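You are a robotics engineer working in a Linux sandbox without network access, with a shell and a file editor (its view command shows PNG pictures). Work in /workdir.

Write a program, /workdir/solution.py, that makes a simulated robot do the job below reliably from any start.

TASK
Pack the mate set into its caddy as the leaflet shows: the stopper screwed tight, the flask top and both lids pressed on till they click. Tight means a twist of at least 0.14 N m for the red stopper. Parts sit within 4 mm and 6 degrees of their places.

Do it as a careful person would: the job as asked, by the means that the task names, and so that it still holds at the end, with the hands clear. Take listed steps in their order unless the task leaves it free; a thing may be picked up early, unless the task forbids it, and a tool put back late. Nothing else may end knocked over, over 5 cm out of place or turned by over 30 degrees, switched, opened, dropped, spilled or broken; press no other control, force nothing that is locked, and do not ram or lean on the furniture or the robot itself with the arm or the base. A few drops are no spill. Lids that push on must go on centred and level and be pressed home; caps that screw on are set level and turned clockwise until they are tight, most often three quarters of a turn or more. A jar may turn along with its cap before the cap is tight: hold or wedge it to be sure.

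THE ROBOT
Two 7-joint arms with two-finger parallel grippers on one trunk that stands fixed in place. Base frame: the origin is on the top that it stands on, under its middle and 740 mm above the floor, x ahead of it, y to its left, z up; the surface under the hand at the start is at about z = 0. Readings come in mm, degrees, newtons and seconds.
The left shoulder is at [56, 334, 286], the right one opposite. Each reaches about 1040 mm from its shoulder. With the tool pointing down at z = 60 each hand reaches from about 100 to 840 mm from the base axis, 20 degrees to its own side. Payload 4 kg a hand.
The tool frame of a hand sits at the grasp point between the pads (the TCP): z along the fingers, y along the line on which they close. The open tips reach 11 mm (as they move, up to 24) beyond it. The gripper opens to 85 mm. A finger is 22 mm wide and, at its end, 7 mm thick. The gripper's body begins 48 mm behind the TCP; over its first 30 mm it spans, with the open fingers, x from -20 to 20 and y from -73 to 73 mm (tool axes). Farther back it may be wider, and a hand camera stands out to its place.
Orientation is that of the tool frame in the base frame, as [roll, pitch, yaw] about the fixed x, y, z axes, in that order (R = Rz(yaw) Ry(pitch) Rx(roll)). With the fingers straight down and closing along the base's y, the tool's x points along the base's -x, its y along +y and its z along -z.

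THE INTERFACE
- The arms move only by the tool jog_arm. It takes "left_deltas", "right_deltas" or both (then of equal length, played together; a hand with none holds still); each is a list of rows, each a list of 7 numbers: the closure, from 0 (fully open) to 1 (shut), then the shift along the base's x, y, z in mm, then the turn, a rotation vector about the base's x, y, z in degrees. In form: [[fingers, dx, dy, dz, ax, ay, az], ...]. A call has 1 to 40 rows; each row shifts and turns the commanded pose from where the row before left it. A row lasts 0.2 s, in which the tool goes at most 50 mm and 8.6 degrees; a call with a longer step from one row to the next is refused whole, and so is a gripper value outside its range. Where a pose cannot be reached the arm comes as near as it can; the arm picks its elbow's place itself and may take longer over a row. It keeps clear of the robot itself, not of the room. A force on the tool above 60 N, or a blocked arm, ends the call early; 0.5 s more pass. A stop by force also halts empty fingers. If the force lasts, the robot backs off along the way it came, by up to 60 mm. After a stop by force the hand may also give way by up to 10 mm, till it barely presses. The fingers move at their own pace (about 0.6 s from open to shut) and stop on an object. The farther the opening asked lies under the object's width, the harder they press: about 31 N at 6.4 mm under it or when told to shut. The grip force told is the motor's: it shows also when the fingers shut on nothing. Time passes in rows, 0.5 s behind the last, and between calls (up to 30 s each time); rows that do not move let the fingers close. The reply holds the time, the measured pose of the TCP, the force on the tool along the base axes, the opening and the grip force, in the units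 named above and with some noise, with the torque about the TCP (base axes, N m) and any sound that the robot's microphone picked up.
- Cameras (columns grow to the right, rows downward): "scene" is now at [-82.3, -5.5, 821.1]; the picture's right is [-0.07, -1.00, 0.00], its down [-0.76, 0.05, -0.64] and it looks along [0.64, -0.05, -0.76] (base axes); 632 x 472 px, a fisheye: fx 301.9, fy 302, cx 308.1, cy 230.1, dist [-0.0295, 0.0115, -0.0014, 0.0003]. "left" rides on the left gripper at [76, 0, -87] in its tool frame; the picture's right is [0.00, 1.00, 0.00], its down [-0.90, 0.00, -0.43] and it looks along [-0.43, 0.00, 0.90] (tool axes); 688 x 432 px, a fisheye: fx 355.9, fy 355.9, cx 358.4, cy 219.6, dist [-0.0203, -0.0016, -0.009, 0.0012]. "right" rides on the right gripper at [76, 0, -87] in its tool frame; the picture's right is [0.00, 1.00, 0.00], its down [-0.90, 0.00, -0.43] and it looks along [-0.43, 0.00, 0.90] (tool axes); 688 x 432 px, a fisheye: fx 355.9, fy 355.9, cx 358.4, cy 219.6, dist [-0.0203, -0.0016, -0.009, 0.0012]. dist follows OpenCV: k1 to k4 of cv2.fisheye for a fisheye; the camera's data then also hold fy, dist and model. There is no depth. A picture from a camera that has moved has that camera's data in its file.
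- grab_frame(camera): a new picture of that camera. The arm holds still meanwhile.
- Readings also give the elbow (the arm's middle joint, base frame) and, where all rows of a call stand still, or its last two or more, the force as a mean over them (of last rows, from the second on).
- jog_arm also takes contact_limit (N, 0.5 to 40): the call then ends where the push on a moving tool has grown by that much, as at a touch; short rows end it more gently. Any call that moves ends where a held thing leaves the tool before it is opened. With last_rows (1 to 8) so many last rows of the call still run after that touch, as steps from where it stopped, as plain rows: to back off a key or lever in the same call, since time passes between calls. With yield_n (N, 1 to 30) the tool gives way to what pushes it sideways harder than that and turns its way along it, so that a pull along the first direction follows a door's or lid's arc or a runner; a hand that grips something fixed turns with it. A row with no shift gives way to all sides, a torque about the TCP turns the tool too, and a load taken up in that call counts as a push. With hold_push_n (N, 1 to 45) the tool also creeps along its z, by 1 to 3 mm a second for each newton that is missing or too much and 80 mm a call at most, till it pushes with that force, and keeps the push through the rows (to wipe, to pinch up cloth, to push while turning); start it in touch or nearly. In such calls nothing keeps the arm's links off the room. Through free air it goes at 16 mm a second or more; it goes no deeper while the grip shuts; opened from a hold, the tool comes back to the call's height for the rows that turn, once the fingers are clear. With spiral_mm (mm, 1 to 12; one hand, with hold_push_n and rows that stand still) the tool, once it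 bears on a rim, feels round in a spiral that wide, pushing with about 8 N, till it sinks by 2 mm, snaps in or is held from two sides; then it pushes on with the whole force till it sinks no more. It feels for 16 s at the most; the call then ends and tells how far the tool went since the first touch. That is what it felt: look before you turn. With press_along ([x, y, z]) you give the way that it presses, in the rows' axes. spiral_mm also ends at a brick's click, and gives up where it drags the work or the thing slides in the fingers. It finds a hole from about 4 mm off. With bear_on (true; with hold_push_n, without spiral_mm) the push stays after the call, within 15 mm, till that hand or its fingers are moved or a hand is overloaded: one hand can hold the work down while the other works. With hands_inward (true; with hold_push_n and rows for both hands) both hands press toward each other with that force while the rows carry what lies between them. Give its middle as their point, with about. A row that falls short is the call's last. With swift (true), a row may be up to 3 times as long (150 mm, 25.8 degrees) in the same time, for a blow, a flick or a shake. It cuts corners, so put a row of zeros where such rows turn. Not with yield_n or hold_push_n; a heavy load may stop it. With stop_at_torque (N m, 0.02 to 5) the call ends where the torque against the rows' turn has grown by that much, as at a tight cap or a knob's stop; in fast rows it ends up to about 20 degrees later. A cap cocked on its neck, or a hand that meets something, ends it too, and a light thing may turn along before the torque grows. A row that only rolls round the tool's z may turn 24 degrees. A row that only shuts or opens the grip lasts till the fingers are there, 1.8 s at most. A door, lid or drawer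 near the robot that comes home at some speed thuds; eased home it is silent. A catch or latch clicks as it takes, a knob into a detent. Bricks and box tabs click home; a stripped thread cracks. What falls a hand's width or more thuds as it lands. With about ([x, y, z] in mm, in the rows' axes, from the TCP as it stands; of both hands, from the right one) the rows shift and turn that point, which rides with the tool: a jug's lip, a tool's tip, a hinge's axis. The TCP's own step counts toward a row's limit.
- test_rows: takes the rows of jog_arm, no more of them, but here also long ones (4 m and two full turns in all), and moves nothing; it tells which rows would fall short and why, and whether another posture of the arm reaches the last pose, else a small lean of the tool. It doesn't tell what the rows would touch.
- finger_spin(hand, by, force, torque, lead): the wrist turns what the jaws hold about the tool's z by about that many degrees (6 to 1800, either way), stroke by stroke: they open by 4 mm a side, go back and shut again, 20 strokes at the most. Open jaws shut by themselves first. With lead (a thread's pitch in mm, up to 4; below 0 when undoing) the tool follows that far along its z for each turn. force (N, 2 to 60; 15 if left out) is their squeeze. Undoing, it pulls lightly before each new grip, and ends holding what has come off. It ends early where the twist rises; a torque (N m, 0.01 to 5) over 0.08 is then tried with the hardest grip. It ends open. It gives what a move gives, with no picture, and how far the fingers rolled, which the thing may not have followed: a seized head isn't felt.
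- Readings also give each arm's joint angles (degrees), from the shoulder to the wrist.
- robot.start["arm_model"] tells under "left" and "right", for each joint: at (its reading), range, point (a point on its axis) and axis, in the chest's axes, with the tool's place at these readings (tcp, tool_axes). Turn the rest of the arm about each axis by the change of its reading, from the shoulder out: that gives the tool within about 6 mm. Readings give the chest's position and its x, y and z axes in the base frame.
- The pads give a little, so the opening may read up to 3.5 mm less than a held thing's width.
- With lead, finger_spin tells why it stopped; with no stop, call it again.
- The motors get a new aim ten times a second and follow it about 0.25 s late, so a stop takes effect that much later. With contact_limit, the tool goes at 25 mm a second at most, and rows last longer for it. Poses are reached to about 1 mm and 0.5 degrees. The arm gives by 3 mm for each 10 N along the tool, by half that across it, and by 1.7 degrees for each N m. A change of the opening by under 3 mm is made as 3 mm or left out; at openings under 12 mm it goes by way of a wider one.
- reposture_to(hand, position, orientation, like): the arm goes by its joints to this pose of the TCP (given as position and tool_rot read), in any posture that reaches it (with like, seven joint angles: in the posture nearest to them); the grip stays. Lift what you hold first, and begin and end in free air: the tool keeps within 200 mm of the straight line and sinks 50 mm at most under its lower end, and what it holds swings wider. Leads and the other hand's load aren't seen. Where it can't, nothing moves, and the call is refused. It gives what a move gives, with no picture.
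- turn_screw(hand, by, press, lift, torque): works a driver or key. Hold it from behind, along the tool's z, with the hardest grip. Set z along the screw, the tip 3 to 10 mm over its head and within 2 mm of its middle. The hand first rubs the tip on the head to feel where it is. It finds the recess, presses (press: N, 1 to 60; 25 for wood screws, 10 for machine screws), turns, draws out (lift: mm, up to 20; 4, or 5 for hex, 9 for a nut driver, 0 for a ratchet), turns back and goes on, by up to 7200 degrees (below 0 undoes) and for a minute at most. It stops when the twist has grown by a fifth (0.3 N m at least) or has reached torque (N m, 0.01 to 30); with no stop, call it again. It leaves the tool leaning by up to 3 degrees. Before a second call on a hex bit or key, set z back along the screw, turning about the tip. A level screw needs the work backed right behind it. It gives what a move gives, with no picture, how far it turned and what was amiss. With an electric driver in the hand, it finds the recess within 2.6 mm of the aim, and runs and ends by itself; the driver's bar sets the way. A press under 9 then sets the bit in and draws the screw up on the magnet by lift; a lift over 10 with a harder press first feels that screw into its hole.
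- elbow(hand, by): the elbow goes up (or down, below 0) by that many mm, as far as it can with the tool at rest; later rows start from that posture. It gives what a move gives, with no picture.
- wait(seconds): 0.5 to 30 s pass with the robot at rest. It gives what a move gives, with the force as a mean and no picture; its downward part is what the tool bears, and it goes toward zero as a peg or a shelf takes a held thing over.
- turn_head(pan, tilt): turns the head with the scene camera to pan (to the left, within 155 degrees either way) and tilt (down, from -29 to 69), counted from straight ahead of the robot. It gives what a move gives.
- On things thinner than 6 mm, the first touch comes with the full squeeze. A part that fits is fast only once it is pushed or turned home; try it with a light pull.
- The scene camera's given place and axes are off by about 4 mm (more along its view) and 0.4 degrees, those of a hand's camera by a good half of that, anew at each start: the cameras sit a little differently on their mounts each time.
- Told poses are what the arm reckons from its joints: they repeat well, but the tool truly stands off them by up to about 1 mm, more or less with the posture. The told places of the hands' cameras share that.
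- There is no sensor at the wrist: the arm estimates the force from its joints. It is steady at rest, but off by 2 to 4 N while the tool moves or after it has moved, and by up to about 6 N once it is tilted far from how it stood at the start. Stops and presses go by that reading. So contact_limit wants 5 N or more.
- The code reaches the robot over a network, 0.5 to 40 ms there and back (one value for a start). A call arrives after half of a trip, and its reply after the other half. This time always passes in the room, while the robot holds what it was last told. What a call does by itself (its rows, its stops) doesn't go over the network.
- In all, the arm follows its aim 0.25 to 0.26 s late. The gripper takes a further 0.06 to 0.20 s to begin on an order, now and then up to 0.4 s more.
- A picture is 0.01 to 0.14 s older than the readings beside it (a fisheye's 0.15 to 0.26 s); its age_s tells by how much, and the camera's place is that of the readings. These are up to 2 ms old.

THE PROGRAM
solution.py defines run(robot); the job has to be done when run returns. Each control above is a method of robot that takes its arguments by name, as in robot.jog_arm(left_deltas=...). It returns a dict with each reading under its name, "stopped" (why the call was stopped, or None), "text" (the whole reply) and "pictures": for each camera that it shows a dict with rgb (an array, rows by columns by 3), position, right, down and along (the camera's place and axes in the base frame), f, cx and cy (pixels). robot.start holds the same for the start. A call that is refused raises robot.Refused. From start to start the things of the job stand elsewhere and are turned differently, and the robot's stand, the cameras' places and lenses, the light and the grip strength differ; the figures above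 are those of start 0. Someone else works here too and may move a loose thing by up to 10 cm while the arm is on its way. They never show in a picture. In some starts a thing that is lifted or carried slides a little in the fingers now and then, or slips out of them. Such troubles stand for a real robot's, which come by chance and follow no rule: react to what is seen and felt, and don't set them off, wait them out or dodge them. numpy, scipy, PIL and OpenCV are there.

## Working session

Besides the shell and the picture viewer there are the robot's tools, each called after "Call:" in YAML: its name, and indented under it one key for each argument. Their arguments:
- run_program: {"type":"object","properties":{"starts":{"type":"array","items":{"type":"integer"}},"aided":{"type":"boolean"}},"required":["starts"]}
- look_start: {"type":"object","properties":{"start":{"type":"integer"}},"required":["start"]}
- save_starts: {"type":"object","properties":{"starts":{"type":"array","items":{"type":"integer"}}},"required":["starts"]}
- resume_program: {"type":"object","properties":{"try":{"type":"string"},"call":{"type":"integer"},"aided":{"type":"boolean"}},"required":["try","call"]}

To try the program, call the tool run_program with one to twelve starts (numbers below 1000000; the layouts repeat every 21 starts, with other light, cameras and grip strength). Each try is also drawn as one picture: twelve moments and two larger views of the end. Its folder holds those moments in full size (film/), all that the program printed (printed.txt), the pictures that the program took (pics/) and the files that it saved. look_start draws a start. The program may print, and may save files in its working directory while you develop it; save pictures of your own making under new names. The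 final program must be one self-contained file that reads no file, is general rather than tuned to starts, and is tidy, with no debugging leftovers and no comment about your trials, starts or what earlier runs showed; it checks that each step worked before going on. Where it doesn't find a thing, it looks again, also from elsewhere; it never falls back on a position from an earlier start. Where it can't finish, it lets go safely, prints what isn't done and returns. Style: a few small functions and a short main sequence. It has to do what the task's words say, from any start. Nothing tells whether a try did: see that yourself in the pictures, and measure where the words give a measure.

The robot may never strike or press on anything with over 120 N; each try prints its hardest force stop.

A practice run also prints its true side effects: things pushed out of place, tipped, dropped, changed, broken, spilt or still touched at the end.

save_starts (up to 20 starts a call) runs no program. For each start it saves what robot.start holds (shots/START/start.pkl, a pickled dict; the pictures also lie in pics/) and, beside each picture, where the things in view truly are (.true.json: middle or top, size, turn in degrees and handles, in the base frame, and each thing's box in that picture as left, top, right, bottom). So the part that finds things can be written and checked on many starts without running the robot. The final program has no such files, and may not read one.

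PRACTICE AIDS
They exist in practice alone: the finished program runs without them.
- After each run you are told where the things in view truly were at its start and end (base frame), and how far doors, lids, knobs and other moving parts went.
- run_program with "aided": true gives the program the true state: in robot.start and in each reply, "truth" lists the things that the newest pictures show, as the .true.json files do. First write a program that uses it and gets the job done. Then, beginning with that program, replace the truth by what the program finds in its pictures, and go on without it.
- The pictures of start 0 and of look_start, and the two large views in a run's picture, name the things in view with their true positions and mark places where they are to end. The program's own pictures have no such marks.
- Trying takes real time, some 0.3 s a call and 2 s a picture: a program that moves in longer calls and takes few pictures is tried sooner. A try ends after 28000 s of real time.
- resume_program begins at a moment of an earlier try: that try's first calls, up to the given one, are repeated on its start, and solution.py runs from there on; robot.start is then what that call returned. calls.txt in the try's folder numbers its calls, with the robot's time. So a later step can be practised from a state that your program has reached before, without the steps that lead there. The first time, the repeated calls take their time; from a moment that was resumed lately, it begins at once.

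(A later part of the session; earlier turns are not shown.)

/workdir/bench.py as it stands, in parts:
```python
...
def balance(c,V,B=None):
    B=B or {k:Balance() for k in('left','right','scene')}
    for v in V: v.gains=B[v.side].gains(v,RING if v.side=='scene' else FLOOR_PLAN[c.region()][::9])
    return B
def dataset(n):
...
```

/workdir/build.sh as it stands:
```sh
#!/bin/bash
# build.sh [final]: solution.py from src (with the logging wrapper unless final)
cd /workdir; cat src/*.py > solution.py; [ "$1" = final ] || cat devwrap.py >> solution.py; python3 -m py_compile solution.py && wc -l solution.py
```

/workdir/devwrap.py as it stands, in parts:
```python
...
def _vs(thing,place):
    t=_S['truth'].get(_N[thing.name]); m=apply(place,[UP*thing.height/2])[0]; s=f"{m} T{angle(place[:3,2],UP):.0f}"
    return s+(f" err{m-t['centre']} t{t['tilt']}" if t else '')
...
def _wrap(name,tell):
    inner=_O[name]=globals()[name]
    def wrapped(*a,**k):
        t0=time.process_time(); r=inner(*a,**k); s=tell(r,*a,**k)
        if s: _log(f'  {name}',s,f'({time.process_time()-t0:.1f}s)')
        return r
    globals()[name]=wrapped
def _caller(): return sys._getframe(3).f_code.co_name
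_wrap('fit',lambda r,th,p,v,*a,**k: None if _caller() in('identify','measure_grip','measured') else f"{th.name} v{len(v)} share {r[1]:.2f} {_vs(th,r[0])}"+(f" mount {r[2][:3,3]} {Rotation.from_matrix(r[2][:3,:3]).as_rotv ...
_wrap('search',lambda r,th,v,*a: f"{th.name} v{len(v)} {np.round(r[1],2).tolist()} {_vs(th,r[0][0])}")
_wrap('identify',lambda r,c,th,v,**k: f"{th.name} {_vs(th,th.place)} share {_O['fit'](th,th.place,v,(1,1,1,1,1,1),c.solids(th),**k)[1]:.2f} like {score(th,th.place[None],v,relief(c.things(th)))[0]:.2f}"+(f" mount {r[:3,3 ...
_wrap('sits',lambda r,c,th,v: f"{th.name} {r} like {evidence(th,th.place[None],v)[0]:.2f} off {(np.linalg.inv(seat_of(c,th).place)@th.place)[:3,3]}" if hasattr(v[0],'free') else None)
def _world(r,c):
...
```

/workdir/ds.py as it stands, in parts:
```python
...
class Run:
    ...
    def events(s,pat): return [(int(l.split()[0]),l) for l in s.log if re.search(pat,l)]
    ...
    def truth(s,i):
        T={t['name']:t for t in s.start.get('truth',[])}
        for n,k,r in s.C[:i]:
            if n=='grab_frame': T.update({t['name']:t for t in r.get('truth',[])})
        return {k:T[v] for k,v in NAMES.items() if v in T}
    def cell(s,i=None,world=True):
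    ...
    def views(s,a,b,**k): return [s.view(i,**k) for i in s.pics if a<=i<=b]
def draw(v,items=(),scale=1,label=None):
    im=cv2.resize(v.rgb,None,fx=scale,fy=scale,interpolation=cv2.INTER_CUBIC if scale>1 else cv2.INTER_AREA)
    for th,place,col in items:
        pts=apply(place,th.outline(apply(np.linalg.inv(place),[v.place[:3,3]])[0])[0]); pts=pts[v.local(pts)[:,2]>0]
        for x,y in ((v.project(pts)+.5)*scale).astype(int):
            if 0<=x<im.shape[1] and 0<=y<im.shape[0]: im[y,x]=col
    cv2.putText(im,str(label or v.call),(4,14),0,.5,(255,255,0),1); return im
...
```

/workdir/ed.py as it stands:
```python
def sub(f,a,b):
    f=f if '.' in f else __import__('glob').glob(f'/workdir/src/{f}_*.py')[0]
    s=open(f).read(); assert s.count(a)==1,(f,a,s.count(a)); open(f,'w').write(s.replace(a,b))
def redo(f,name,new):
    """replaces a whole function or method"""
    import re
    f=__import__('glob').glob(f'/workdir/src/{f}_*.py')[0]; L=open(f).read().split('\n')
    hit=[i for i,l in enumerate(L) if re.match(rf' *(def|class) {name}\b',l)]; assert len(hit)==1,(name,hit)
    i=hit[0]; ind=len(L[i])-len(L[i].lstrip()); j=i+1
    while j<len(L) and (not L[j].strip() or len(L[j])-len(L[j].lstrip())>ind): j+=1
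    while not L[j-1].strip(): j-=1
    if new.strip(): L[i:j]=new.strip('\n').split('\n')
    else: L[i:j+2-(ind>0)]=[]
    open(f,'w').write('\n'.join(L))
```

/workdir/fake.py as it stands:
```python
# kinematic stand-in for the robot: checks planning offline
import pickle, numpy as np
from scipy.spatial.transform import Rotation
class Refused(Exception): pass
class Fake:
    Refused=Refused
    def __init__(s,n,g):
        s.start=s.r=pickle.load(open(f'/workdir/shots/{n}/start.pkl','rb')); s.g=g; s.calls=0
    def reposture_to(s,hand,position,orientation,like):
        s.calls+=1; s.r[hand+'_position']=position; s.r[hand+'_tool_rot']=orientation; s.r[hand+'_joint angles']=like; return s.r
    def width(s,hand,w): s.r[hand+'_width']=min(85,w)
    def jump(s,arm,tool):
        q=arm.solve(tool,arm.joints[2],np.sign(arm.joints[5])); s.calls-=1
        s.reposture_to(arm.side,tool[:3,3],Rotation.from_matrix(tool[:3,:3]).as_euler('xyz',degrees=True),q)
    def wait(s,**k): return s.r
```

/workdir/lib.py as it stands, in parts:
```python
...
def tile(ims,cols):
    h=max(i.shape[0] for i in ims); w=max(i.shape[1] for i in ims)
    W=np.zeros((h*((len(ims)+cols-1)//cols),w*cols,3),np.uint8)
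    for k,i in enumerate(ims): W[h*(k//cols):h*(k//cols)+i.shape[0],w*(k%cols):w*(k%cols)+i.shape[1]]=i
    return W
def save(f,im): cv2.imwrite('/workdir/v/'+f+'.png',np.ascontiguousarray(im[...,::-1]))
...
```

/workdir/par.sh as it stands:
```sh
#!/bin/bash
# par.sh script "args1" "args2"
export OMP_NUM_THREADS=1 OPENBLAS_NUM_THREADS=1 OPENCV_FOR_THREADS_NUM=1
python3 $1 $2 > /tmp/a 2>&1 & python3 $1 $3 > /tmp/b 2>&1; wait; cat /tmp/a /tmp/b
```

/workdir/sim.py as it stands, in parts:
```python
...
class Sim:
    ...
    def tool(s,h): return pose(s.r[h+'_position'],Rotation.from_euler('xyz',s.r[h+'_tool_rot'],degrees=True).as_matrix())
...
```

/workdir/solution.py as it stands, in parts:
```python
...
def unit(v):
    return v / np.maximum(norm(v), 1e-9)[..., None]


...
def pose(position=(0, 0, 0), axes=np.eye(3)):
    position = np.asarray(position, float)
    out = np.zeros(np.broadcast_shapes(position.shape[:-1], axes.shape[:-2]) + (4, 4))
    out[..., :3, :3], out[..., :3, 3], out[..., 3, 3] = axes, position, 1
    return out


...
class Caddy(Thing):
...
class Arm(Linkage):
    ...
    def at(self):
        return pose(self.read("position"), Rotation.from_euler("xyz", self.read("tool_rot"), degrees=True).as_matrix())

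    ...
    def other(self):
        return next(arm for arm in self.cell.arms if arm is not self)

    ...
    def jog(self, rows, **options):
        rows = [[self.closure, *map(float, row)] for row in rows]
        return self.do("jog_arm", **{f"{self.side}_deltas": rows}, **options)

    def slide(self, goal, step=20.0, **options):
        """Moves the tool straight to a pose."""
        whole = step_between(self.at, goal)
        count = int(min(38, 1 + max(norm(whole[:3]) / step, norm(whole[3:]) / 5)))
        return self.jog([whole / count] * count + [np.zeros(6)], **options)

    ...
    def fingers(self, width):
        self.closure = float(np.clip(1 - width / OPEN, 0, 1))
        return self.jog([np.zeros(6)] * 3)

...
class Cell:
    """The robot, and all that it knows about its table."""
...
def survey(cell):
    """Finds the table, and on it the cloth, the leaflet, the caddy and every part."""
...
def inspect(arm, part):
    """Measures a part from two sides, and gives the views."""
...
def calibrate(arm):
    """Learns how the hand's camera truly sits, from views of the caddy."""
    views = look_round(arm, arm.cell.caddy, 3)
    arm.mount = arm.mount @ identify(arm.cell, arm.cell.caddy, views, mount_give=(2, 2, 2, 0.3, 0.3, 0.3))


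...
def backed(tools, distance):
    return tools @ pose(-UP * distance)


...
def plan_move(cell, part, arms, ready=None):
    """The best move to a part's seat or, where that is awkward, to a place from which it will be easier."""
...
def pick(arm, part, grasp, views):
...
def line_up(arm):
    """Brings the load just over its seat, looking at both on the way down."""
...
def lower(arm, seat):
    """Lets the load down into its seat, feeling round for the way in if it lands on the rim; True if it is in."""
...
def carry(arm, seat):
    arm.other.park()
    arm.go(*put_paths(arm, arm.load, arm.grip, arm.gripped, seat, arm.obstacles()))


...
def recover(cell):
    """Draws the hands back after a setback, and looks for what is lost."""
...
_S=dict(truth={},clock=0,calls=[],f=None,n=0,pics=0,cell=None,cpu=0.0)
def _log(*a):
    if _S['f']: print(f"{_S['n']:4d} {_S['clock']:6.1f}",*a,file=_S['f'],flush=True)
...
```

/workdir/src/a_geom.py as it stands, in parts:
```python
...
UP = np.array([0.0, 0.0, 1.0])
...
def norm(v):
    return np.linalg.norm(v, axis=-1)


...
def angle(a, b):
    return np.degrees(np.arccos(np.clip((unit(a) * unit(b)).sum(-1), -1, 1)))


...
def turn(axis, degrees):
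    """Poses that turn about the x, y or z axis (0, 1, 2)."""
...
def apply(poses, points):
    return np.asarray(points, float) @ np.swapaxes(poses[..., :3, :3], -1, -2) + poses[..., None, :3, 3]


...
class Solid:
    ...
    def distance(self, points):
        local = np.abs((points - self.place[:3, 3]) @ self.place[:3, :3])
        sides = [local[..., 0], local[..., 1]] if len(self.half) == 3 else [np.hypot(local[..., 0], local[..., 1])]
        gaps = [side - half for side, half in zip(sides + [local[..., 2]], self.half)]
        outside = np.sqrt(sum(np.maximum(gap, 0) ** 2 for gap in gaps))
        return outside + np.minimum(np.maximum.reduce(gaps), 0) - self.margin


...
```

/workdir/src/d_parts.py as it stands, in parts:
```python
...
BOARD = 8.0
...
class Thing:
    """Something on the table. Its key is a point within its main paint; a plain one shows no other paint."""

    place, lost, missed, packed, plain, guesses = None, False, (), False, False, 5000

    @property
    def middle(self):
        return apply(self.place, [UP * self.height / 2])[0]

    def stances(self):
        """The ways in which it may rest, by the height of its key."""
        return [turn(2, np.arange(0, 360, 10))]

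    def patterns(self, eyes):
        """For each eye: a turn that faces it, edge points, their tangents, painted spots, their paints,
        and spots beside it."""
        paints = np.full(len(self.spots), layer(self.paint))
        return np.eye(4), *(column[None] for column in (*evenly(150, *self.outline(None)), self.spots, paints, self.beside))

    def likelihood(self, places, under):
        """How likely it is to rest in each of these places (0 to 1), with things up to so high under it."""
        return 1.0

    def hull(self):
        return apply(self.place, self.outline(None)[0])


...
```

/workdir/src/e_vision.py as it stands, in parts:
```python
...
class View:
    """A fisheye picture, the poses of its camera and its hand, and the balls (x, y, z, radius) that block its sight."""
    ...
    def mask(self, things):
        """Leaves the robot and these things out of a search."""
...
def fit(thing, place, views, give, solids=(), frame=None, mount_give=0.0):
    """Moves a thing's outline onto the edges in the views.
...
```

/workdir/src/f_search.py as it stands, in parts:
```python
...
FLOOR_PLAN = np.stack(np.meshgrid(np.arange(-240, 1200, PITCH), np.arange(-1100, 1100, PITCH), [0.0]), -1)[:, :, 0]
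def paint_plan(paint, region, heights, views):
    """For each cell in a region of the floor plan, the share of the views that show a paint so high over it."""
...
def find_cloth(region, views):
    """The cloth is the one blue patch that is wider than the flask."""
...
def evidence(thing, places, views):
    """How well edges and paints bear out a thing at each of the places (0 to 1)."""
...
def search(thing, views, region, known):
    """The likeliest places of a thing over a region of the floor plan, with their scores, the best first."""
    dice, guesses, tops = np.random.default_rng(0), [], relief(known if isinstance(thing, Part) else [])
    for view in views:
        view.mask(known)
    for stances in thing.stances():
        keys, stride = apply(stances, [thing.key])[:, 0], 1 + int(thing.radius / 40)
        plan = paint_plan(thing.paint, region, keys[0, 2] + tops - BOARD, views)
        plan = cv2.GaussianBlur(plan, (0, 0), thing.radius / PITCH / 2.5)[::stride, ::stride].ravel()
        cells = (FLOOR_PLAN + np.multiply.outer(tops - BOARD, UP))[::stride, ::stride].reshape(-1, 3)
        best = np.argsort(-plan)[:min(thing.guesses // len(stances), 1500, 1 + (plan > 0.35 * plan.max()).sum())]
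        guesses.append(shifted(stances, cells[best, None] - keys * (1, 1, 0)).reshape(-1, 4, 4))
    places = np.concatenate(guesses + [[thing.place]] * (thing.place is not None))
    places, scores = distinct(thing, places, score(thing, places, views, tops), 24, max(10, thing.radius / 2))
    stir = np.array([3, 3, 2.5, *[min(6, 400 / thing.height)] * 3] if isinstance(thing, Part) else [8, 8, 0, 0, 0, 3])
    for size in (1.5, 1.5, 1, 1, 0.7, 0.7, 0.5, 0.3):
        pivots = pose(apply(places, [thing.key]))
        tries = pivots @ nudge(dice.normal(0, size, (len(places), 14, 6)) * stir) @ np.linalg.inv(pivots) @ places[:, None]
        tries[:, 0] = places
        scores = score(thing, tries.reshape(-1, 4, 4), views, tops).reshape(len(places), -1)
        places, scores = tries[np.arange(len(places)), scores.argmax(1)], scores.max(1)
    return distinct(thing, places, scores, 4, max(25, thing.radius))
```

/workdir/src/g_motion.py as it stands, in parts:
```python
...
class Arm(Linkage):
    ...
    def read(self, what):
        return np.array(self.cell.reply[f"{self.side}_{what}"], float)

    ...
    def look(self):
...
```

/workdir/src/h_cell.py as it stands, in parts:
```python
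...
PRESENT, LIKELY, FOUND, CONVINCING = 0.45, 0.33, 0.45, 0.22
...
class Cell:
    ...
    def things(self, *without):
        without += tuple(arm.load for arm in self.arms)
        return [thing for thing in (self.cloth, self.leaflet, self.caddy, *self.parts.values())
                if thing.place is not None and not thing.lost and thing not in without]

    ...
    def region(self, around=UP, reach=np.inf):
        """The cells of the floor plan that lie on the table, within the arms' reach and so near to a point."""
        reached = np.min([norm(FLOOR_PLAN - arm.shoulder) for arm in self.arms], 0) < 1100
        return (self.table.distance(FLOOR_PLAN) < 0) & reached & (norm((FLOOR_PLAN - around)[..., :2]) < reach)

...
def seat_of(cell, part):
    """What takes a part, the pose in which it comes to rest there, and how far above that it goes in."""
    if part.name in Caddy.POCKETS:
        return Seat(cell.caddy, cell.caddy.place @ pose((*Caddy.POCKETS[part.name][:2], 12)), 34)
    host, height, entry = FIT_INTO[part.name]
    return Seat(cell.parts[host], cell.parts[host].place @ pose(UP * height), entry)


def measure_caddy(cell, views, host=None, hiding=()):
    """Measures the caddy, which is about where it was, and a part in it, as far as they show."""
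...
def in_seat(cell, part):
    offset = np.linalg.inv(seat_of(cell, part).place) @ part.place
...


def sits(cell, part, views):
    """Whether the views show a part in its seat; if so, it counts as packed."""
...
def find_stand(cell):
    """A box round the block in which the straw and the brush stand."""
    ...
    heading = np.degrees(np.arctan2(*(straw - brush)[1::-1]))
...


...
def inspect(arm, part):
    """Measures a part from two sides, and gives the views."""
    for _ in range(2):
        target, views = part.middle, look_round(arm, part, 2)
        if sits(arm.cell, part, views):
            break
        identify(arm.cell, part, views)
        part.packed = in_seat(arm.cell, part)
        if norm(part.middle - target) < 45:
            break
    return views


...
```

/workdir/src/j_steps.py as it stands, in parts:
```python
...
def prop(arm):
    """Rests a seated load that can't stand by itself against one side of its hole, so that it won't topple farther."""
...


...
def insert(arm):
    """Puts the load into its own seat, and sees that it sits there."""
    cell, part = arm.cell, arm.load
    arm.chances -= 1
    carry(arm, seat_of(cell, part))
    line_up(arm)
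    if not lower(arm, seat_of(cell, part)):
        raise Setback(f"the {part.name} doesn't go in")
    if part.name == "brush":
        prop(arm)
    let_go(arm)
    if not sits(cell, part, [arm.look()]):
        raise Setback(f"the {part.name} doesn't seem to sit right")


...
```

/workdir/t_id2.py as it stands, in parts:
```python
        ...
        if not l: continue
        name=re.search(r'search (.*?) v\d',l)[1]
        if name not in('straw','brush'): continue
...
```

```bash
cd /workdir && cat > /tmp/e1.py <<'EOF'
exec(open('/workdir/ed.py').read())
sub('f',"""        plan = paint_plan(thing.paint, region, keys[0, 2] + tops - BOARD, views)
""","""        in_hole = thing.thin and len(stances) == 1
        rise = (tops - BOARD) * (not in_hole)
        plan = paint_plan(thing.paint, region, keys[0, 2] + rise, views)
""")
sub('f',"np.multiply.outer(tops - BOARD, UP)","np.multiply.outer(rise, UP)")
sub('d',"place, lost, missed, packed, plain, guesses = None, False, (), False, False, 5000","place, lost, missed, packed = None, False, (), False\n    plain, thin, guesses = False, False, 5000")
redo('h','sits','''
def seen_at_seat(cell, part, views):
    """Whether the views show a part at its seat, if only askew; where it sits well, it counts as packed."""
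    part.packed = False
    if norm((part.place - seat_of(cell, part).place)[:2, 3]) > 25:
        return False
    measure_caddy(cell, views)
    seat, solids = seat_of(cell, part).place, cell.solids(part)
    leans = [np.eye(4), *turn(2, np.arange(0, 360 * part.thin, 45)) @ turn(1, 3)]
    fits = [fit(part, seat @ lean, views, (1.5, 1.5, 2, 3, 3, 0), solids) for lean in leans]
    place, share, _ = max(fits, key=lambda found: found[1])
    for view in views:
        view.mask([])
    if share < PRESENT or evidence(part, place[None], views)[0] < LIKELY:
        return False
    part.place = place
    part.packed = in_seat(cell, part)
    return True
''')
sub('h',"        if sits(arm.cell, part, views):\n","        if seen_at_seat(arm.cell, part, views) and (part.packed or part.thin):\n")
sub('j',"    if not sits(cell, part, [arm.look()]):\n","    if not (seen_at_seat(cell, part, [arm.look()]) and part.packed):\n")
redo('j','prop','')
sub('j','''    if part.name == "brush":
        prop(arm)
''','')
sub('devwrap.py',"""_wrap('sits',lambda r,c,th,v: f"{th.name} {r} like""","""_wrap('seen_at_seat',lambda r,c,th,v: f"{th.name} {r} {th.packed} {_vs(th,th.place)} like""")
sub('devwrap.py',"in('identify','measure_grip','measured')","in('identify','measure_grip','measured','<listcomp>','seen_at_seat')")
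EOF
python /tmp/e1.py && ./build.sh && sed -i 's/for nm,g in (.*/for nm,g in ((\x275\/10\x27,\x27[5, 5, 5, 10, 10, 10]\x27),):/' t_id2.py && ./par.sh t_id2.py 0 1 | grep -E "start(19|42|34|25)"
```

```text
1845 solution.py
start25 straw@415 MISS | straw@470 .75*.52 e1.6 T0/0 | brush@503 .84*.59 e1.9 T3/3
start19 straw@461 .74*.59 e2.1 T0/0 | brush@494 .87*.66 e2.3 T3/3
start19 straw@468 .72*.54 e3.0 T1/0 | straw@503 MISS | straw@555 MISS | straw@606 MISS | straw@658 MISS
start34 straw@411 .75*.61 e.5 T0/0 | straw@445 .72*.38 e2.3 T106/105 | straw@455 .75*.36 e1.5 T105/105 | straw@468 MISS | straw@507 MISS | straw@517 MISS | straw@569 MISS | straw@615 MISS
start34 straw@429 .77*.61 e.7 T0/0 | brush@461 .86*.64 e.7 T3/3
start42 straw@471 .66*.60 e.6 T0/0 | straw@510 MISS | straw@568 .73*.47 e1.1 T3/3 | straw@627 MISS | straw@692 .68*.43 e2.8 T3/3 | brush@724 .92*.66 e.8 T3/3
```

```bash
cd /workdir && cat > t_dbg.py <<'EOF'
exec(open('bench.py').read())
ims=[]
for n,b in (('026_start19',503),('027_start42',510)):
    R=Run(n); c0=R.cell(); V0=R.views(0,R.surveyed); B=balance(c0,V0)
    a=max(i for i in R.pics if i<b); c=R.cell(b); c.clutter=find_stand(c0); V=[R.view(a),R.view(b)]; balance(c,V,B); th=c.parts['straw']; T=R.truth(b)['straw']
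    for p in c.parts.values(): p.packed=p is not th and norm(p.middle-seat_of(c,p).place[:3,3]-UP*p.height/2)<15
    print(T, th.middle)
    P,S=search(th,V,c.region(th.middle,140),c.things(th)); print(S*100,apply(P,[UP*84])[:,0])
    print(seen_at_seat(c,th,V),th.middle,angle(th.place[:3,2],UP),evidence(th,th.place[None],V)*100)
    for v in V: v.mask(c.things(th))
    print(evidence(th,th.place[None],V)*100)
    for v in V:
        im=draw(v,[(th,th.place,(255,0,0))]); im[v.free==0]//=2; ims.append(im)
save('a',tile(ims,2))
EOF
python t_dbg.py
```

```text
{'name': 'metal straw', 'centre': [564.0, 178.0, 96.0], 'size': [12.0, 12.0, 168.0], 'yaw': -144.0, 'tilt': 4, 'foot_top_z': [12.0, 180.0]} [564. 178.  96.]
[31.7 29.2 28.6 27.9] [[576.4 125.4  38. ]
 [563.6  89.5  51.9]
 [570.1 123.   49.3]
 [569.9 157.1  83.3]]
True [565.4 176.5  95.2] 3.568456178567146 [57.7]
[17.4]
{'name': 'metal straw', 'centre': [503.0, 56.0, 96.0], 'size': [12.0, 12.0, 168.0], 'yaw': 12.0, 'tilt': 3, 'foot_top_z': [12.0, 180.0]} [503.  56.  96.]
[33.7 23.2 23.2 23. ] [[502.   59.   87.6]
 [392.9  52.2  13.1]
 [487.6  61.2   8.6]
 [614.5  63.9  44. ]]
True [501.7  57.1  96.7] 3.1982838136081613 [57.3]
[30.6]
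```

View /workdir/v/a.png

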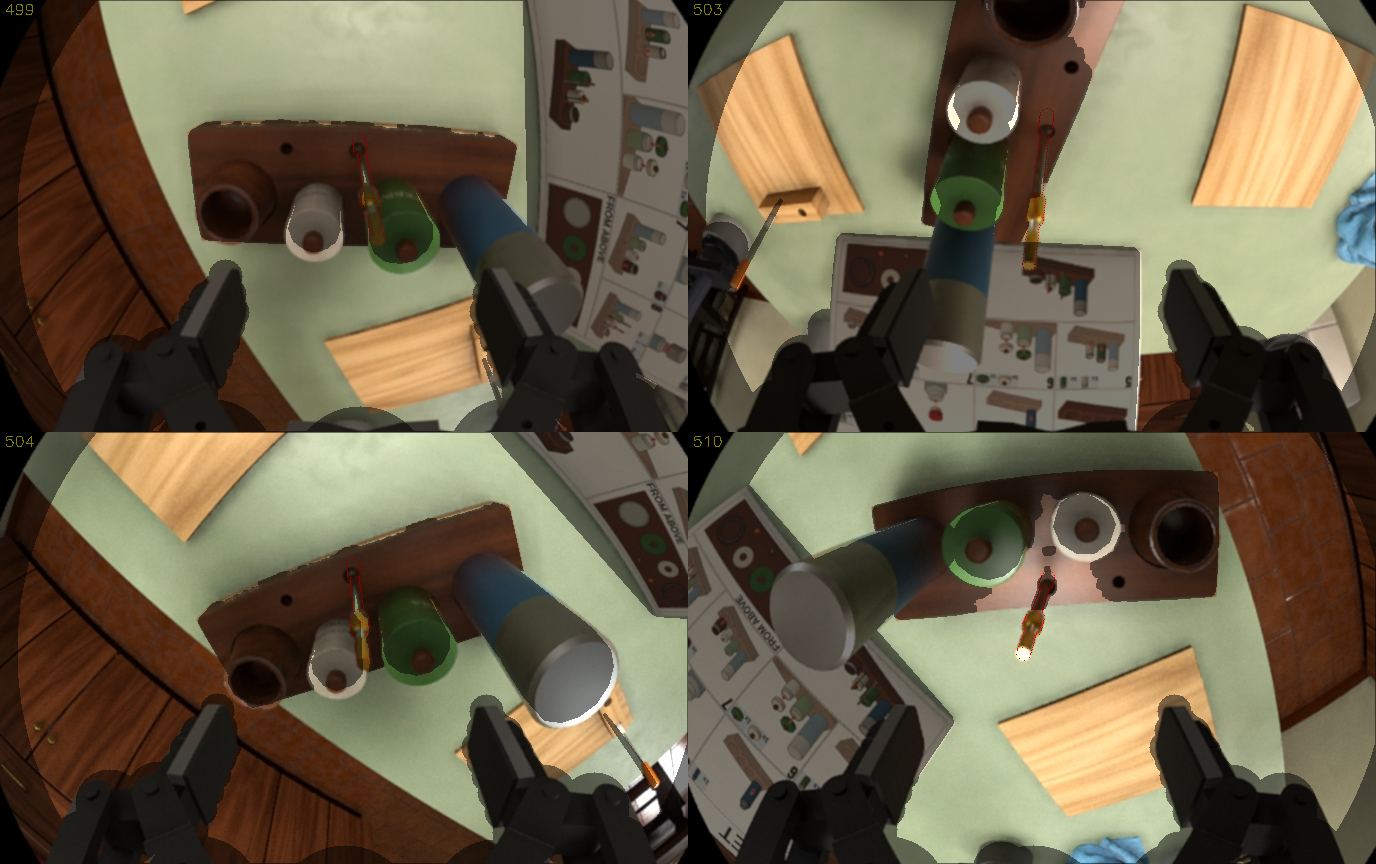

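```bash
cd /workdir && cat t_surv.py; cat t_drops.py | head -40
```

```text
exec(open('bench.py').read())
part,nparts=int(sys.argv[1]),int(sys.argv[2]); only=sys.argv[3:]; M={}
for n in (only or SETS)[part::nparts]:
    c,V,T=dataset(n); t0=time.process_time()
    for t in c.things(): t.place=None
    cloth=find_cloth(c.table.distance(FLOOR_PLAN)<0,V); o=[]
    for th in (c.leaflet,c.caddy,*(c.parts[k] for k in SEARCH_ORDER)):
        P,S=search(th,V,c.region(),c.things(th)+[cloth]); d=norm(apply(P,[UP*th.height/2])[:,0]-T[th.name]['centre']); ok=d<max(25,th.radius*.3)
        tr=S[ok].max(initial=0); fa=S[d>45].max(initial=0); th.place=P[ok.argmax()]; M.setdefault(th.name,[]).append((tr,fa))
        if tr<fa+.07 or not ok[0] or tr<.4: o.append(f"{th.name} {tr:.2f}/{fa:.2f}"+('' if ok[0] else f' WRONG {d[0]:.0f}'))
    if o: print(n[-7:],', '.join(o),flush=True)
print(' '.join(f"{k} {np.median(v,0)[0]:.2f}/{np.percentile(v,80,axis=0)[1]:.2f}" for k,v in M.items()))
exec(open('bench.py').read())
for name in sorted(os.listdir('keep')):
    R=Run(name)
    for i,l in R.events(r'SETBACK'):
        m=re.search(r'the (.*) slipped',l)
        if not m: continue
        part=m[1]; j=next((j for j,l in R.events(rf'plan_move {part}') if j>i),None)
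        st=[l for l in R.log if re.match(rf' *{i} +[\d.]+ (jog|rep)',l)]
        if not st: st=[l for l in R.log if re.match(rf' *{i-1} +[\d.]+ (jog|rep)',l)]
        side='left' if ' l p' in st[0] else 'right'
        a=R.truth(i)[part]; b=R.truth(j or 9999)[part]; cad=R.truth(i)['caddy']
        print(name[4:],i,part,st[0].split()[3][-30:],'hand',np.round(R.reply(i)[side+'_position']),'was',a['centre'],'now',b['centre'],'t',b['tilt'],'d caddy',round(norm(np.array(b['centre'])-cad['centre'])))
```

```bash
cd /workdir && cat > t_thin.py <<'EOF'
exec(open('bench.py').read())
part,nparts=int(sys.argv[1]),int(sys.argv[2]); M={}
_mask=View.mask
def run(c,V,th,T,reg,tag):
    o=[]
    for mode in (0,1):
        View.mask=(lambda s,things:_mask(s,[t for t in things if t.thin or t.name=='leaflet'])) if mode else _mask
        old,th.place=th.place,None
        P,S=search(th,V,reg,c.things(th)); th.place=old; d=norm(apply(P,[UP*th.height/2])[:,0]-T['centre']); ok=d<25
        tr=S[ok].max(initial=0); fa=S[d>45].max(initial=0); M.setdefault((tag,th.name,mode),[]).append((tr,fa)); o.append((tr,fa))
    return o
for n in sorted(os.listdir('keep'))[part::nparts]:
    if not n.startswith(('026','027')): continue
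    c,V,T=dataset(n); R=Run(n); c.cloth=find_cloth(c.table.distance(FLOOR_PLAN)<0,V); out=[]
    for k in('straw','brush'):
        o=run(c,V,c.parts[k],T[k],c.region(),'survey')
        if o[1][0]<o[1][1]+.07: out.append(f"{k} {np.round(o,2).tolist()}")
    B=balance(c,V); cloth=c.cloth
    ins=[i for i in R.pics if 'inspect' in R.ctx[i]]
    for a,b in zip(ins[::2],ins[1::2]):
        l=next((l for i,l in R.events(r'  search ') if i==b),None)
        if not l: continue
        name=re.search(r'search (.*?) v\d',l)[1]
        if name not in('straw','brush'): continue
        c=R.cell(b); c.cloth=cloth; T=R.truth(b)[name]; th=c.parts[name]
        if norm(np.array(T['centre'])-c.caddy.middle)>170: continue
        V=[R.view(a),R.view(b)]; balance(c,V,B)
        for p in c.parts.values(): p.packed=p is not th and norm(p.middle-seat_of(c,p).place[:3,3]-UP*p.height/2)<15
        out.append(f"{name}@{b} t{T['tilt']} {np.round(run(c,V,th,T,c.region(np.array(T['centre']),140),'caddy'),2).tolist()}".replace('0.','.'))
    if out: print(n[4:],' | '.join(out),flush=True)
for k,v in M.items(): print(k,f"{np.median(v,0)[0]:.2f}/{np.percentile(v,80,axis=0)[1]:.2f}")
EOF
./par.sh t_thin.py "0 2" "1 2"
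```

```text
start31 brush@533 t5 [[.39, .29], [.53, .36]]
start36 brush [[0.5, 0.44], [0.5, 0.44]]
start24 brush@538 t4 [[.53, .3], [.58, .38]]
start51 brush@548 t4 [[.45, .31], [.6, .35]]
('survey', 'straw', 0) 0.55/0.36
('survey', 'straw', 1) 0.55/0.37
('survey', 'brush', 0) 0.61/0.44
('survey', 'brush', 1) 0.61/0.43
('caddy', 'brush', 0) 0.45/0.31
('caddy', 'brush', 1) 0.58/0.37
start19 straw@503 t4 [[.0, .32], [.49, .29]] | straw@555 t4 [[.0, .1], [.0, .1]] | straw@606 t4 [[.0, .1], [.0, .1]] | straw@658 t4 [[.3, .23], [.59, .29]]
start24 brush@527 t5 [[.35, .35], [.46, .38]]
start34 straw@445 t105 [[.37, .0], [.45, .0]] | straw@455 t105 [[.41, .27], [.41, .36]] | straw@468 t105 [[.4, .44], [.43, .36]] | straw@507 t66 [[.32, .0], [.34, .3]] | straw@517 t66 [[.36, .0], [.38, .29]] | straw@569 t66 [[.0, .1], [.0, .22]] | straw@615 t66 [[.0, .1], [.0, .2]]
start30 brush@488 t3 [[.4, .31], [.59, .36]]
start42 straw@510 t3 [[.34, .23], [.56, .28]] | straw@568 t3 [[.43, .33], [.6, .33]] | straw@627 t3 [[.0, .1], [.0, .17]] | straw@692 t3 [[.43, .28], [.57, .31]]
('survey', 'straw', 0) 0.56/0.35
('survey', 'straw', 1) 0.55/0.35
('survey', 'brush', 0) 0.60/0.43
('survey', 'brush', 1) 0.59/0.44
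('caddy', 'straw', 0) 0.32/0.29
('caddy', 'straw', 1) 0.41/0.31
('caddy', 'brush', 0) 0.37/0.35
('caddy', 'brush', 1) 0.53/0.38
```

```bash
cd /workdir && cat > /tmp/e1.py <<'EOF'
exec(open('/workdir/ed.py').read())
sub('f',"""    for view in views:
        view.mask(known)
""","""    for view in views:
        view.mask([other for other in known if not thing.thin or other.thin or isinstance(other, Leaflet)])
""")
EOF
python /tmp/e1.py && ./build.sh && cat > x_brush.py <<'EOF'

def _tell(tag,arm,part):
    v=arm.look(); t=_S['truth']['straw brush']; c=_S['truth']['mate caddy']
    cad=pose(np.array(c['centre'])*(1,1,0))@turn(2,c['yaw'])
    hole=min((apply(cad@turn(2,a),[(*Caddy.POCKETS['brush'][:2],0)])[0] for a in(0,180)),key=lambda h:norm((h-t['centre'])[:2]))
    x=unit(v.tool[:3,0]*(1,1,0)); y=np.cross(UP,x); off=np.array(t['centre'])-hole
    _log('EXP',tag,f"{off@x:.1f} {off@y:.1f} {off[2]:.0f} {t['tilt']}",arm.read('wrist_force'))
    return v
def _run0(robot):
    cell=Cell(robot); survey(cell); part=cell.parts['brush']
    arm=plan_move(cell,part,cell.arms)[0]; calibrate(arm)
    views=inspect(arm,part); k0=int(robot.start['right_position'][0])
    for k in range(k0,k0+12):
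        try:
            part.packed=False
            _,grasp,seat=plan_move(cell,part,[arm],arm); cell.tried.clear()
            pick(arm,part,grasp,views); cell.tried.clear(); carry(arm,seat_of(cell,part)); line_up(arm)
            mode='ABCD'[k%4]
            assert lower(arm,seat_of(cell,part))
            _tell(mode+' down',arm,part)
            if mode=='B': arm.jog([(0,0,2,0,0,0),np.zeros(6)]); _tell(mode+' lifted',arm,part)
            if mode=='C': arm.jog([(0,0,6,0,0,0),np.zeros(6)]); _tell(mode+' lifted',arm,part)
            if mode=='D':
                arm.jog([(0,0,1,0,0,0),np.zeros(6)]); arm.fingers(15.5); _tell(mode+' ajar',arm,part)
            arm.load=None; part.place=arm.at@arm.grip
            arm.fingers(24); _tell(mode+' open',arm,part)
            arm.slide(backed(arm.at,75),15); views=[_tell(mode+' away',arm,part)]
            seen_at_seat(cell,part,views)
        except Setback:
            if arm.load: break
            recover(cell); views=inspect(arm,part)
EOF
cat x_brush.py >> solution.py; python -m py_compile solution.py
```

```text
1845 solution.py
```

Call:
run_program:
  starts: [24,30,51,42,6,31]
  aided: true

```text
start 24: the program ran to its end; ended at 545 s after 425 calls; force stops 0; side effects: none; picture: runs/029_start24/film.png
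truly, at the start (base frame, mm): mate caddy middle [594.0, -208.0, 23.0], turned -103.0 degrees; blue flask middle [617.0, -435.0, 91.0], turned 120.0 degrees; green yerba tin middle [425.0, -68.0, 50.0], turned -6.0 degrees; white sugar tin middle [516.0, 283.0, 22.0], turned -6.0 degrees; small gourd middle [393.0, -416.0, 44.0], turned -101.0 degrees; metal straw middle [445.0, 80.0, 92.0], turned 90.0 degrees; straw brush middle [448.0, 137.0, 83.0], turned 90.0 degrees; red stopper middle [568.0, -538.0, 23.0], turned 94.0 degrees; flask top middle [663.0, -576.0, 31.0], turned 134.0 degrees; green tin lid middle [632.0, 222.0, 19.0], turned 100.0 degrees; white tin lid middle [509.0, 41.0, 22.0], turned 179.0 degrees; flask board middle [530.0, -490.0, 4.0], turned 90.0 degrees; mate set leaflet middle [248.0, -215.0, 133.0], turned 89.0 degrees; tin board middle [530.0, 110.0, 19.0], turned 90.0 degrees; sky-blue t-shirt middle [384.0, -773.0, 32.0], its own corners (two of the hem, then the upper outer ends) [[380.0, -694.0, 1.0], [388.0, -766.0, 1.0], [286.0, -822.0, 1.0], [461.0, -718.0, 1.0]], the middle of its top edge [362.0, -857.0, 5.0], 20% lying open
truly, at the end (base frame, mm): mate caddy middle [594.0, -208.0, 23.0], turned -103.0 degrees; blue flask middle [617.0, -435.0, 91.0], turned 120.0 degrees; green yerba tin middle [425.0, -68.0, 50.0], turned -6.0 degrees; white sugar tin middle [516.0, 283.0, 22.0], turned -6.0 degrees; small gourd middle [393.0, -416.0, 44.0], turned -101.0 degrees; metal straw middle [445.0, 80.0, 92.0], turned 90.0 degrees; straw brush middle [548.0, -255.0, 87.0], turned 64.0 degrees; red stopper middle [568.0, -538.0, 23.0], turned 94.0 degrees; flask top middle [663.0, -576.0, 31.0], turned 134.0 degrees; green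 tin lid middle [632.0, 222.0, 19.0], turned 100.0 degrees; white tin lid middle [509.0, 41.0, 22.0], turned 179.0 degrees; flask board middle [530.0, -490.0, 4.0], turned 90.0 degrees; mate set leaflet middle [248.0, -215.0, 133.0], turned 89.0 degrees; tin board middle [530.0, 110.0, 19.0], turned 90.0 degrees
clock 545 real 784 cpu 69 calls 425 pics 108 MB 219

start 30: the program ran to its end; ended at 539 s after 423 calls; force stops 0; side effects: none; picture: runs/029_start30/film.png
truly, at the start (base frame, mm): mate caddy middle [543.0, 200.0, 23.0], turned -152.0 degrees; blue flask middle [932.0, 230.0, 91.0], turned 142.0 degrees; green yerba tin middle [334.0, 140.0, 58.0], turned -115.0 degrees; white sugar tin middle [188.0, 279.0, 51.0], turned 94.0 degrees; small gourd middle [772.0, 203.0, 47.0], turned 89.0 degrees; metal straw middle [270.0, 95.0, 92.0], turned -180.0 degrees; straw brush middle [213.0, 98.0, 83.0], turned 180.0 degrees; red stopper middle [846.0, 265.0, 23.0], turned -60.0 degrees; flask top middle [752.0, 300.0, 31.0], turned -173.0 degrees; green tin lid middle [136.0, 102.0, 21.0], turned 74.0 degrees; white tin lid middle [309.0, 220.0, 22.0], turned 14.0 degrees; mate set leaflet middle [484.0, -104.0, 133.0], turned -168.0 degrees; tin board middle [240.0, 180.0, 19.0], turned -180.0 degrees
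truly, at the end (base frame, mm): mate caddy middle [542.0, 200.0, 23.0], turned -152.0 degrees; blue flask middle [932.0, 230.0, 91.0], turned 142.0 degrees; green yerba tin middle [334.0, 140.0, 58.0], turned -115.0 degrees; white sugar tin middle [188.0, 279.0, 51.0], turned 94.0 degrees; small gourd middle [772.0, 203.0, 47.0], turned 89.0 degrees; metal straw middle [270.0, 95.0, 92.0], turned -180.0 degrees; straw brush middle [473.0, 207.0, 87.0], turned -152.0 degrees; red stopper middle [846.0, 265.0, 23.0], turned -60.0 degrees; flask top middle [752.0, 300.0, 31.0], turned -173.0 degrees; green tin lid middle [136.0, 102.0, 21.0], turned 74.0 degrees; white tin lid middle [309.0, 220.0, 22.0], turned 14.0 degrees; tin board middle [240.0, 180.0, 19.0], turned -180.0 degrees; mate set leaflet middle [484.0, -104.0, 133.0], turned -168.0 degrees; flask board middle [842.0, 168.0, 4.0], turned -180.0 degrees
clock 539 real 784 cpu 68 calls 423 pics 109 MB 220

start 51: the program ran to its end; ended at 607 s after 448 calls; force stops 0; side effects: none; picture: runs/029_start51/film.png
truly, at the start (base frame, mm): mate caddy middle [543.0, 200.0, 23.0], turned -152.0 degrees; blue flask middle [932.0, 230.0, 91.0], turned 142.0 degrees; green yerba tin middle [334.0, 140.0, 58.0], turned -115.0 degrees; white sugar tin middle [188.0, 279.0, 51.0], turned 94.0 degrees; small gourd middle [772.0, 203.0, 47.0], turned 89.0 degrees; metal straw middle [270.0, 95.0, 92.0], turned -180.0 degrees; straw brush middle [213.0, 98.0, 83.0], turned 180.0 degrees; red stopper middle [846.0, 265.0, 23.0], turned -60.0 degrees; flask top middle [752.0, 300.0, 31.0], turned -173.0 degrees; green tin lid middle [136.0, 102.0, 21.0], turned 74.0 degrees; white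 tin lid middle [309.0, 220.0, 22.0], turned 14.0 degrees; mate set leaflet middle [484.0, -104.0, 133.0], turned -168.0 degrees; tin board middle [240.0, 180.0, 19.0], turned -180.0 degrees
truly, at the end (base frame, mm): mate caddy middle [542.0, 200.0, 23.0], turned -152.0 degrees; blue flask middle [932.0, 230.0, 91.0], turned 142.0 degrees; green yerba tin middle [334.0, 140.0, 58.0], turned -115.0 degrees; white sugar tin middle [188.0, 279.0, 51.0], turned 94.0 degrees; small gourd middle [772.0, 203.0, 47.0], turned 89.0 degrees; metal straw middle [270.0, 95.0, 92.0], turned -180.0 degrees; straw brush middle [474.0, 207.0, 87.0], turned 119.0 degrees; red stopper middle [846.0, 265.0, 23.0], turned -60.0 degrees; flask top middle [752.0, 300.0, 31.0], turned -173.0 degrees; green tin lid middle [136.0, 102.0, 21.0], turned 74.0 degrees; white tin lid middle [309.0, 220.0, 22.0], turned 14.0 degrees; tin board middle [240.0, 180.0, 19.0], turned -180.0 degrees; mate set leaflet middle [484.0, -104.0, 133.0], turned -168.0 degrees; flask board middle [842.0, 168.0, 4.0], turned -180.0 degrees
clock 607 real 855 cpu 76 calls 448 pics 111 MB 238

start 42: the program ran to its end; ended at 533 s after 426 calls; force stops 0; side effects: none; picture: runs/029_start42/film.png
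truly, at the start (base frame, mm): mate caddy middle [537.0, 64.0, 23.0], turned -70.0 degrees; blue flask middle [185.0, -81.0, 91.0], turned -81.0 degrees; green yerba tin middle [733.0, 331.0, 58.0], turned 45.0 degrees; white sugar tin middle [824.0, 487.0, 22.0], turned -47.0 degrees; small gourd middle [350.0, -20.0, 47.0], turned -38.0 degrees; metal straw middle [654.0, 379.0, 92.0], turned 45.0 degrees; straw brush middle [696.0, 417.0, 83.0], turned 45.0 degrees; red stopper middle [394.0, -230.0, 18.0], turned 47.0 degrees; flask top middle [414.0, -82.0, 35.0], turned -56.0 degrees; green tin lid middle [863.0, 338.0, 22.0], turned 170.0 degrees; white tin lid middle [663.0, 174.0, 14.0], turned 131.0 degrees; mate set leaflet middle [341.0, 342.0, 133.0], turned 54.0 degrees; flask board middle [316.0, -90.0, 4.0], turned 42.0 degrees; tin board middle [735.0, 340.0, 19.0], turned 45.0 degrees
truly, at the end (base frame, mm): mate caddy middle [537.0, 64.0, 23.0], turned -70.0 degrees; blue flask middle [185.0, -81.0, 91.0], turned -81.0 degrees; green yerba tin middle [733.0, 330.0, 58.0], turned 45.0 degrees; white sugar tin middle [824.0, 487.0, 22.0], turned -47.0 degrees; small gourd middle [350.0, -20.0, 47.0], turned -38.0 degrees; metal straw middle [654.0, 378.0, 92.0], turned 45.0 degrees; straw brush middle [522.0, -3.0, 87.0], turned 6.0 degrees; red stopper middle [394.0, -230.0, 18.0], turned 47.0 degrees; flask top middle [414.0, -82.0, 35.0], turned -56.0 degrees; green tin lid middle [863.0, 338.0, 22.0], turned 170.0 degrees; white tin lid middle [663.0, 174.0, 14.0], turned 131.0 degrees; flask board middle [316.0, -90.0, 4.0], turned 42.0 degrees; mate set leaflet middle [341.0, 342.0, 133.0], turned 54.0 degrees
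clock 533 real 779 cpu 70 calls 426 pics 110 MB 230

start 6: the program ran to its end; ended at 553 s after 437 calls; force stops 0; side effects: none; picture: runs/029_start6/film.png
truly, at the start (base frame, mm): mate caddy middle [615.0, -215.0, 23.0], turned -110.0 degrees; blue flask middle [685.0, -704.0, 29.0], turned 17.0 degrees; green yerba tin middle [456.0, -48.0, 50.0], turned 48.0 degrees; white sugar tin middle [523.0, 194.0, 51.0], turned 44.0 degrees; small gourd middle [390.0, -494.0, 43.0], turned -37.0 degrees; metal straw middle [464.0, 90.0, 92.0], turned 88.0 degrees; straw brush middle [469.0, 147.0, 83.0], turned 88.0 degrees; red stopper middle [490.0, -451.0, 23.0], turned 146.0 degrees; flask top middle [664.0, -434.0, 32.0], turned -92.0 degrees; green tin lid middle [646.0, 226.0, 20.0], turned -2.0 degrees; white tin lid middle [599.0, 96.0, 22.0], turned 43.0 degrees; mate set leaflet middle [257.0, -215.0, 133.0], turned 93.0 degrees; tin board middle [550.0, 117.0, 19.0], turned 88.0 degrees; flask board middle [530.0, -490.0, 4.0], turned 90.0 degrees
truly, at the end (base frame, mm): mate caddy middle [615.0, -215.0, 23.0], turned -110.0 degrees; blue flask middle [685.0, -704.0, 29.0], turned 17.0 degrees; green yerba tin middle [456.0, -48.0, 50.0], turned 48.0 degrees; white sugar tin middle [522.0, 194.0, 51.0], turned 44.0 degrees; small gourd middle [390.0, -494.0, 43.0], turned -37.0 degrees; metal straw middle [464.0, 89.0, 92.0], turned 88.0 degrees; straw brush middle [559.0, -252.0, 87.0], turned 56.0 degrees; red stopper middle [490.0, -451.0, 23.0], turned 146.0 degrees; flask top middle [664.0, -434.0, 32.0], turned -92.0 degrees; green tin lid middle [645.0, 226.0, 20.0], turned -2.0 degrees; white tin lid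 middle [599.0, 95.0, 22.0], turned 43.0 degrees; flask board middle [530.0, -490.0, 4.0], turned 90.0 degrees; mate set leaflet middle [257.0, -215.0, 133.0], turned 93.0 degrees; tin board middle [550.0, 117.0, 19.0], turned 88.0 degrees
clock 553 real 775 cpu 69 calls 437 pics 110 MB 229

start 31: the program ran to its end; ended at 548 s after 429 calls; force stops 0; side effects: none; picture: runs/029_start31/film.png
truly, at the start (base frame, mm): mate caddy middle [606.0, 193.0, 23.0], turned -91.0 degrees; blue flask middle [922.0, -41.0, 29.0], turned -179.0 degrees; green yerba tin middle [417.0, 259.0, 50.0], turned -171.0 degrees; white sugar tin middle [145.0, 93.0, 51.0], turned 34.0 degrees; small gourd middle [749.0, 98.0, 47.0], turned -176.0 degrees; metal straw middle [265.0, 116.0, 92.0], turned -179.0 degrees; straw brush middle [207.0, 118.0, 83.0], turned -179.0 degrees; red stopper middle [869.0, 152.0, 23.0], turned 99.0 degrees; flask top middle [775.0, 318.0, 31.0], turned -92.0 degrees; green tin lid middle [139.0, 252.0, 22.0], turned 107.0 degrees; white tin lid middle [405.0, 82.0, 14.0], turned 44.0 degrees; mate set leaflet middle [458.0, -105.0, 133.0], turned 169.0 degrees; tin board middle [234.0, 201.0, 19.0], turned -179.0 degrees
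truly, at the end (base frame, mm): mate caddy middle [606.0, 193.0, 23.0], turned -91.0 degrees; blue flask middle [922.0, -41.0, 29.0], turned -179.0 degrees; green yerba tin middle [417.0, 259.0, 50.0], turned -171.0 degrees; white sugar tin middle [145.0, 93.0, 51.0], turned 34.0 degrees; small gourd middle [749.0, 98.0, 47.0], turned -176.0 degrees; metal straw middle [265.0, 116.0, 92.0], turned -179.0 degrees; straw brush middle [570.0, 139.0, 87.0], turned -120.0 degrees; red stopper middle [869.0, 152.0, 23.0], turned 99.0 degrees; flask top middle [775.0, 318.0, 31.0], turned -92.0 degrees; green tin lid middle [139.0, 252.0, 22.0], turned 107.0 degrees; white tin lid middle [405.0, 82.0, 14.0], turned 44.0 degrees; mate set leaflet middle [458.0, -105.0, 133.0], turned 169.0 degrees; flask board middle [840.0, 180.0, 4.0], turned -180.0 degrees; tin board middle [234.0, 201.0, 19.0], turned -179.0 degrees
clock 548 real 796 cpu 73 calls 429 pics 109 MB 219
```

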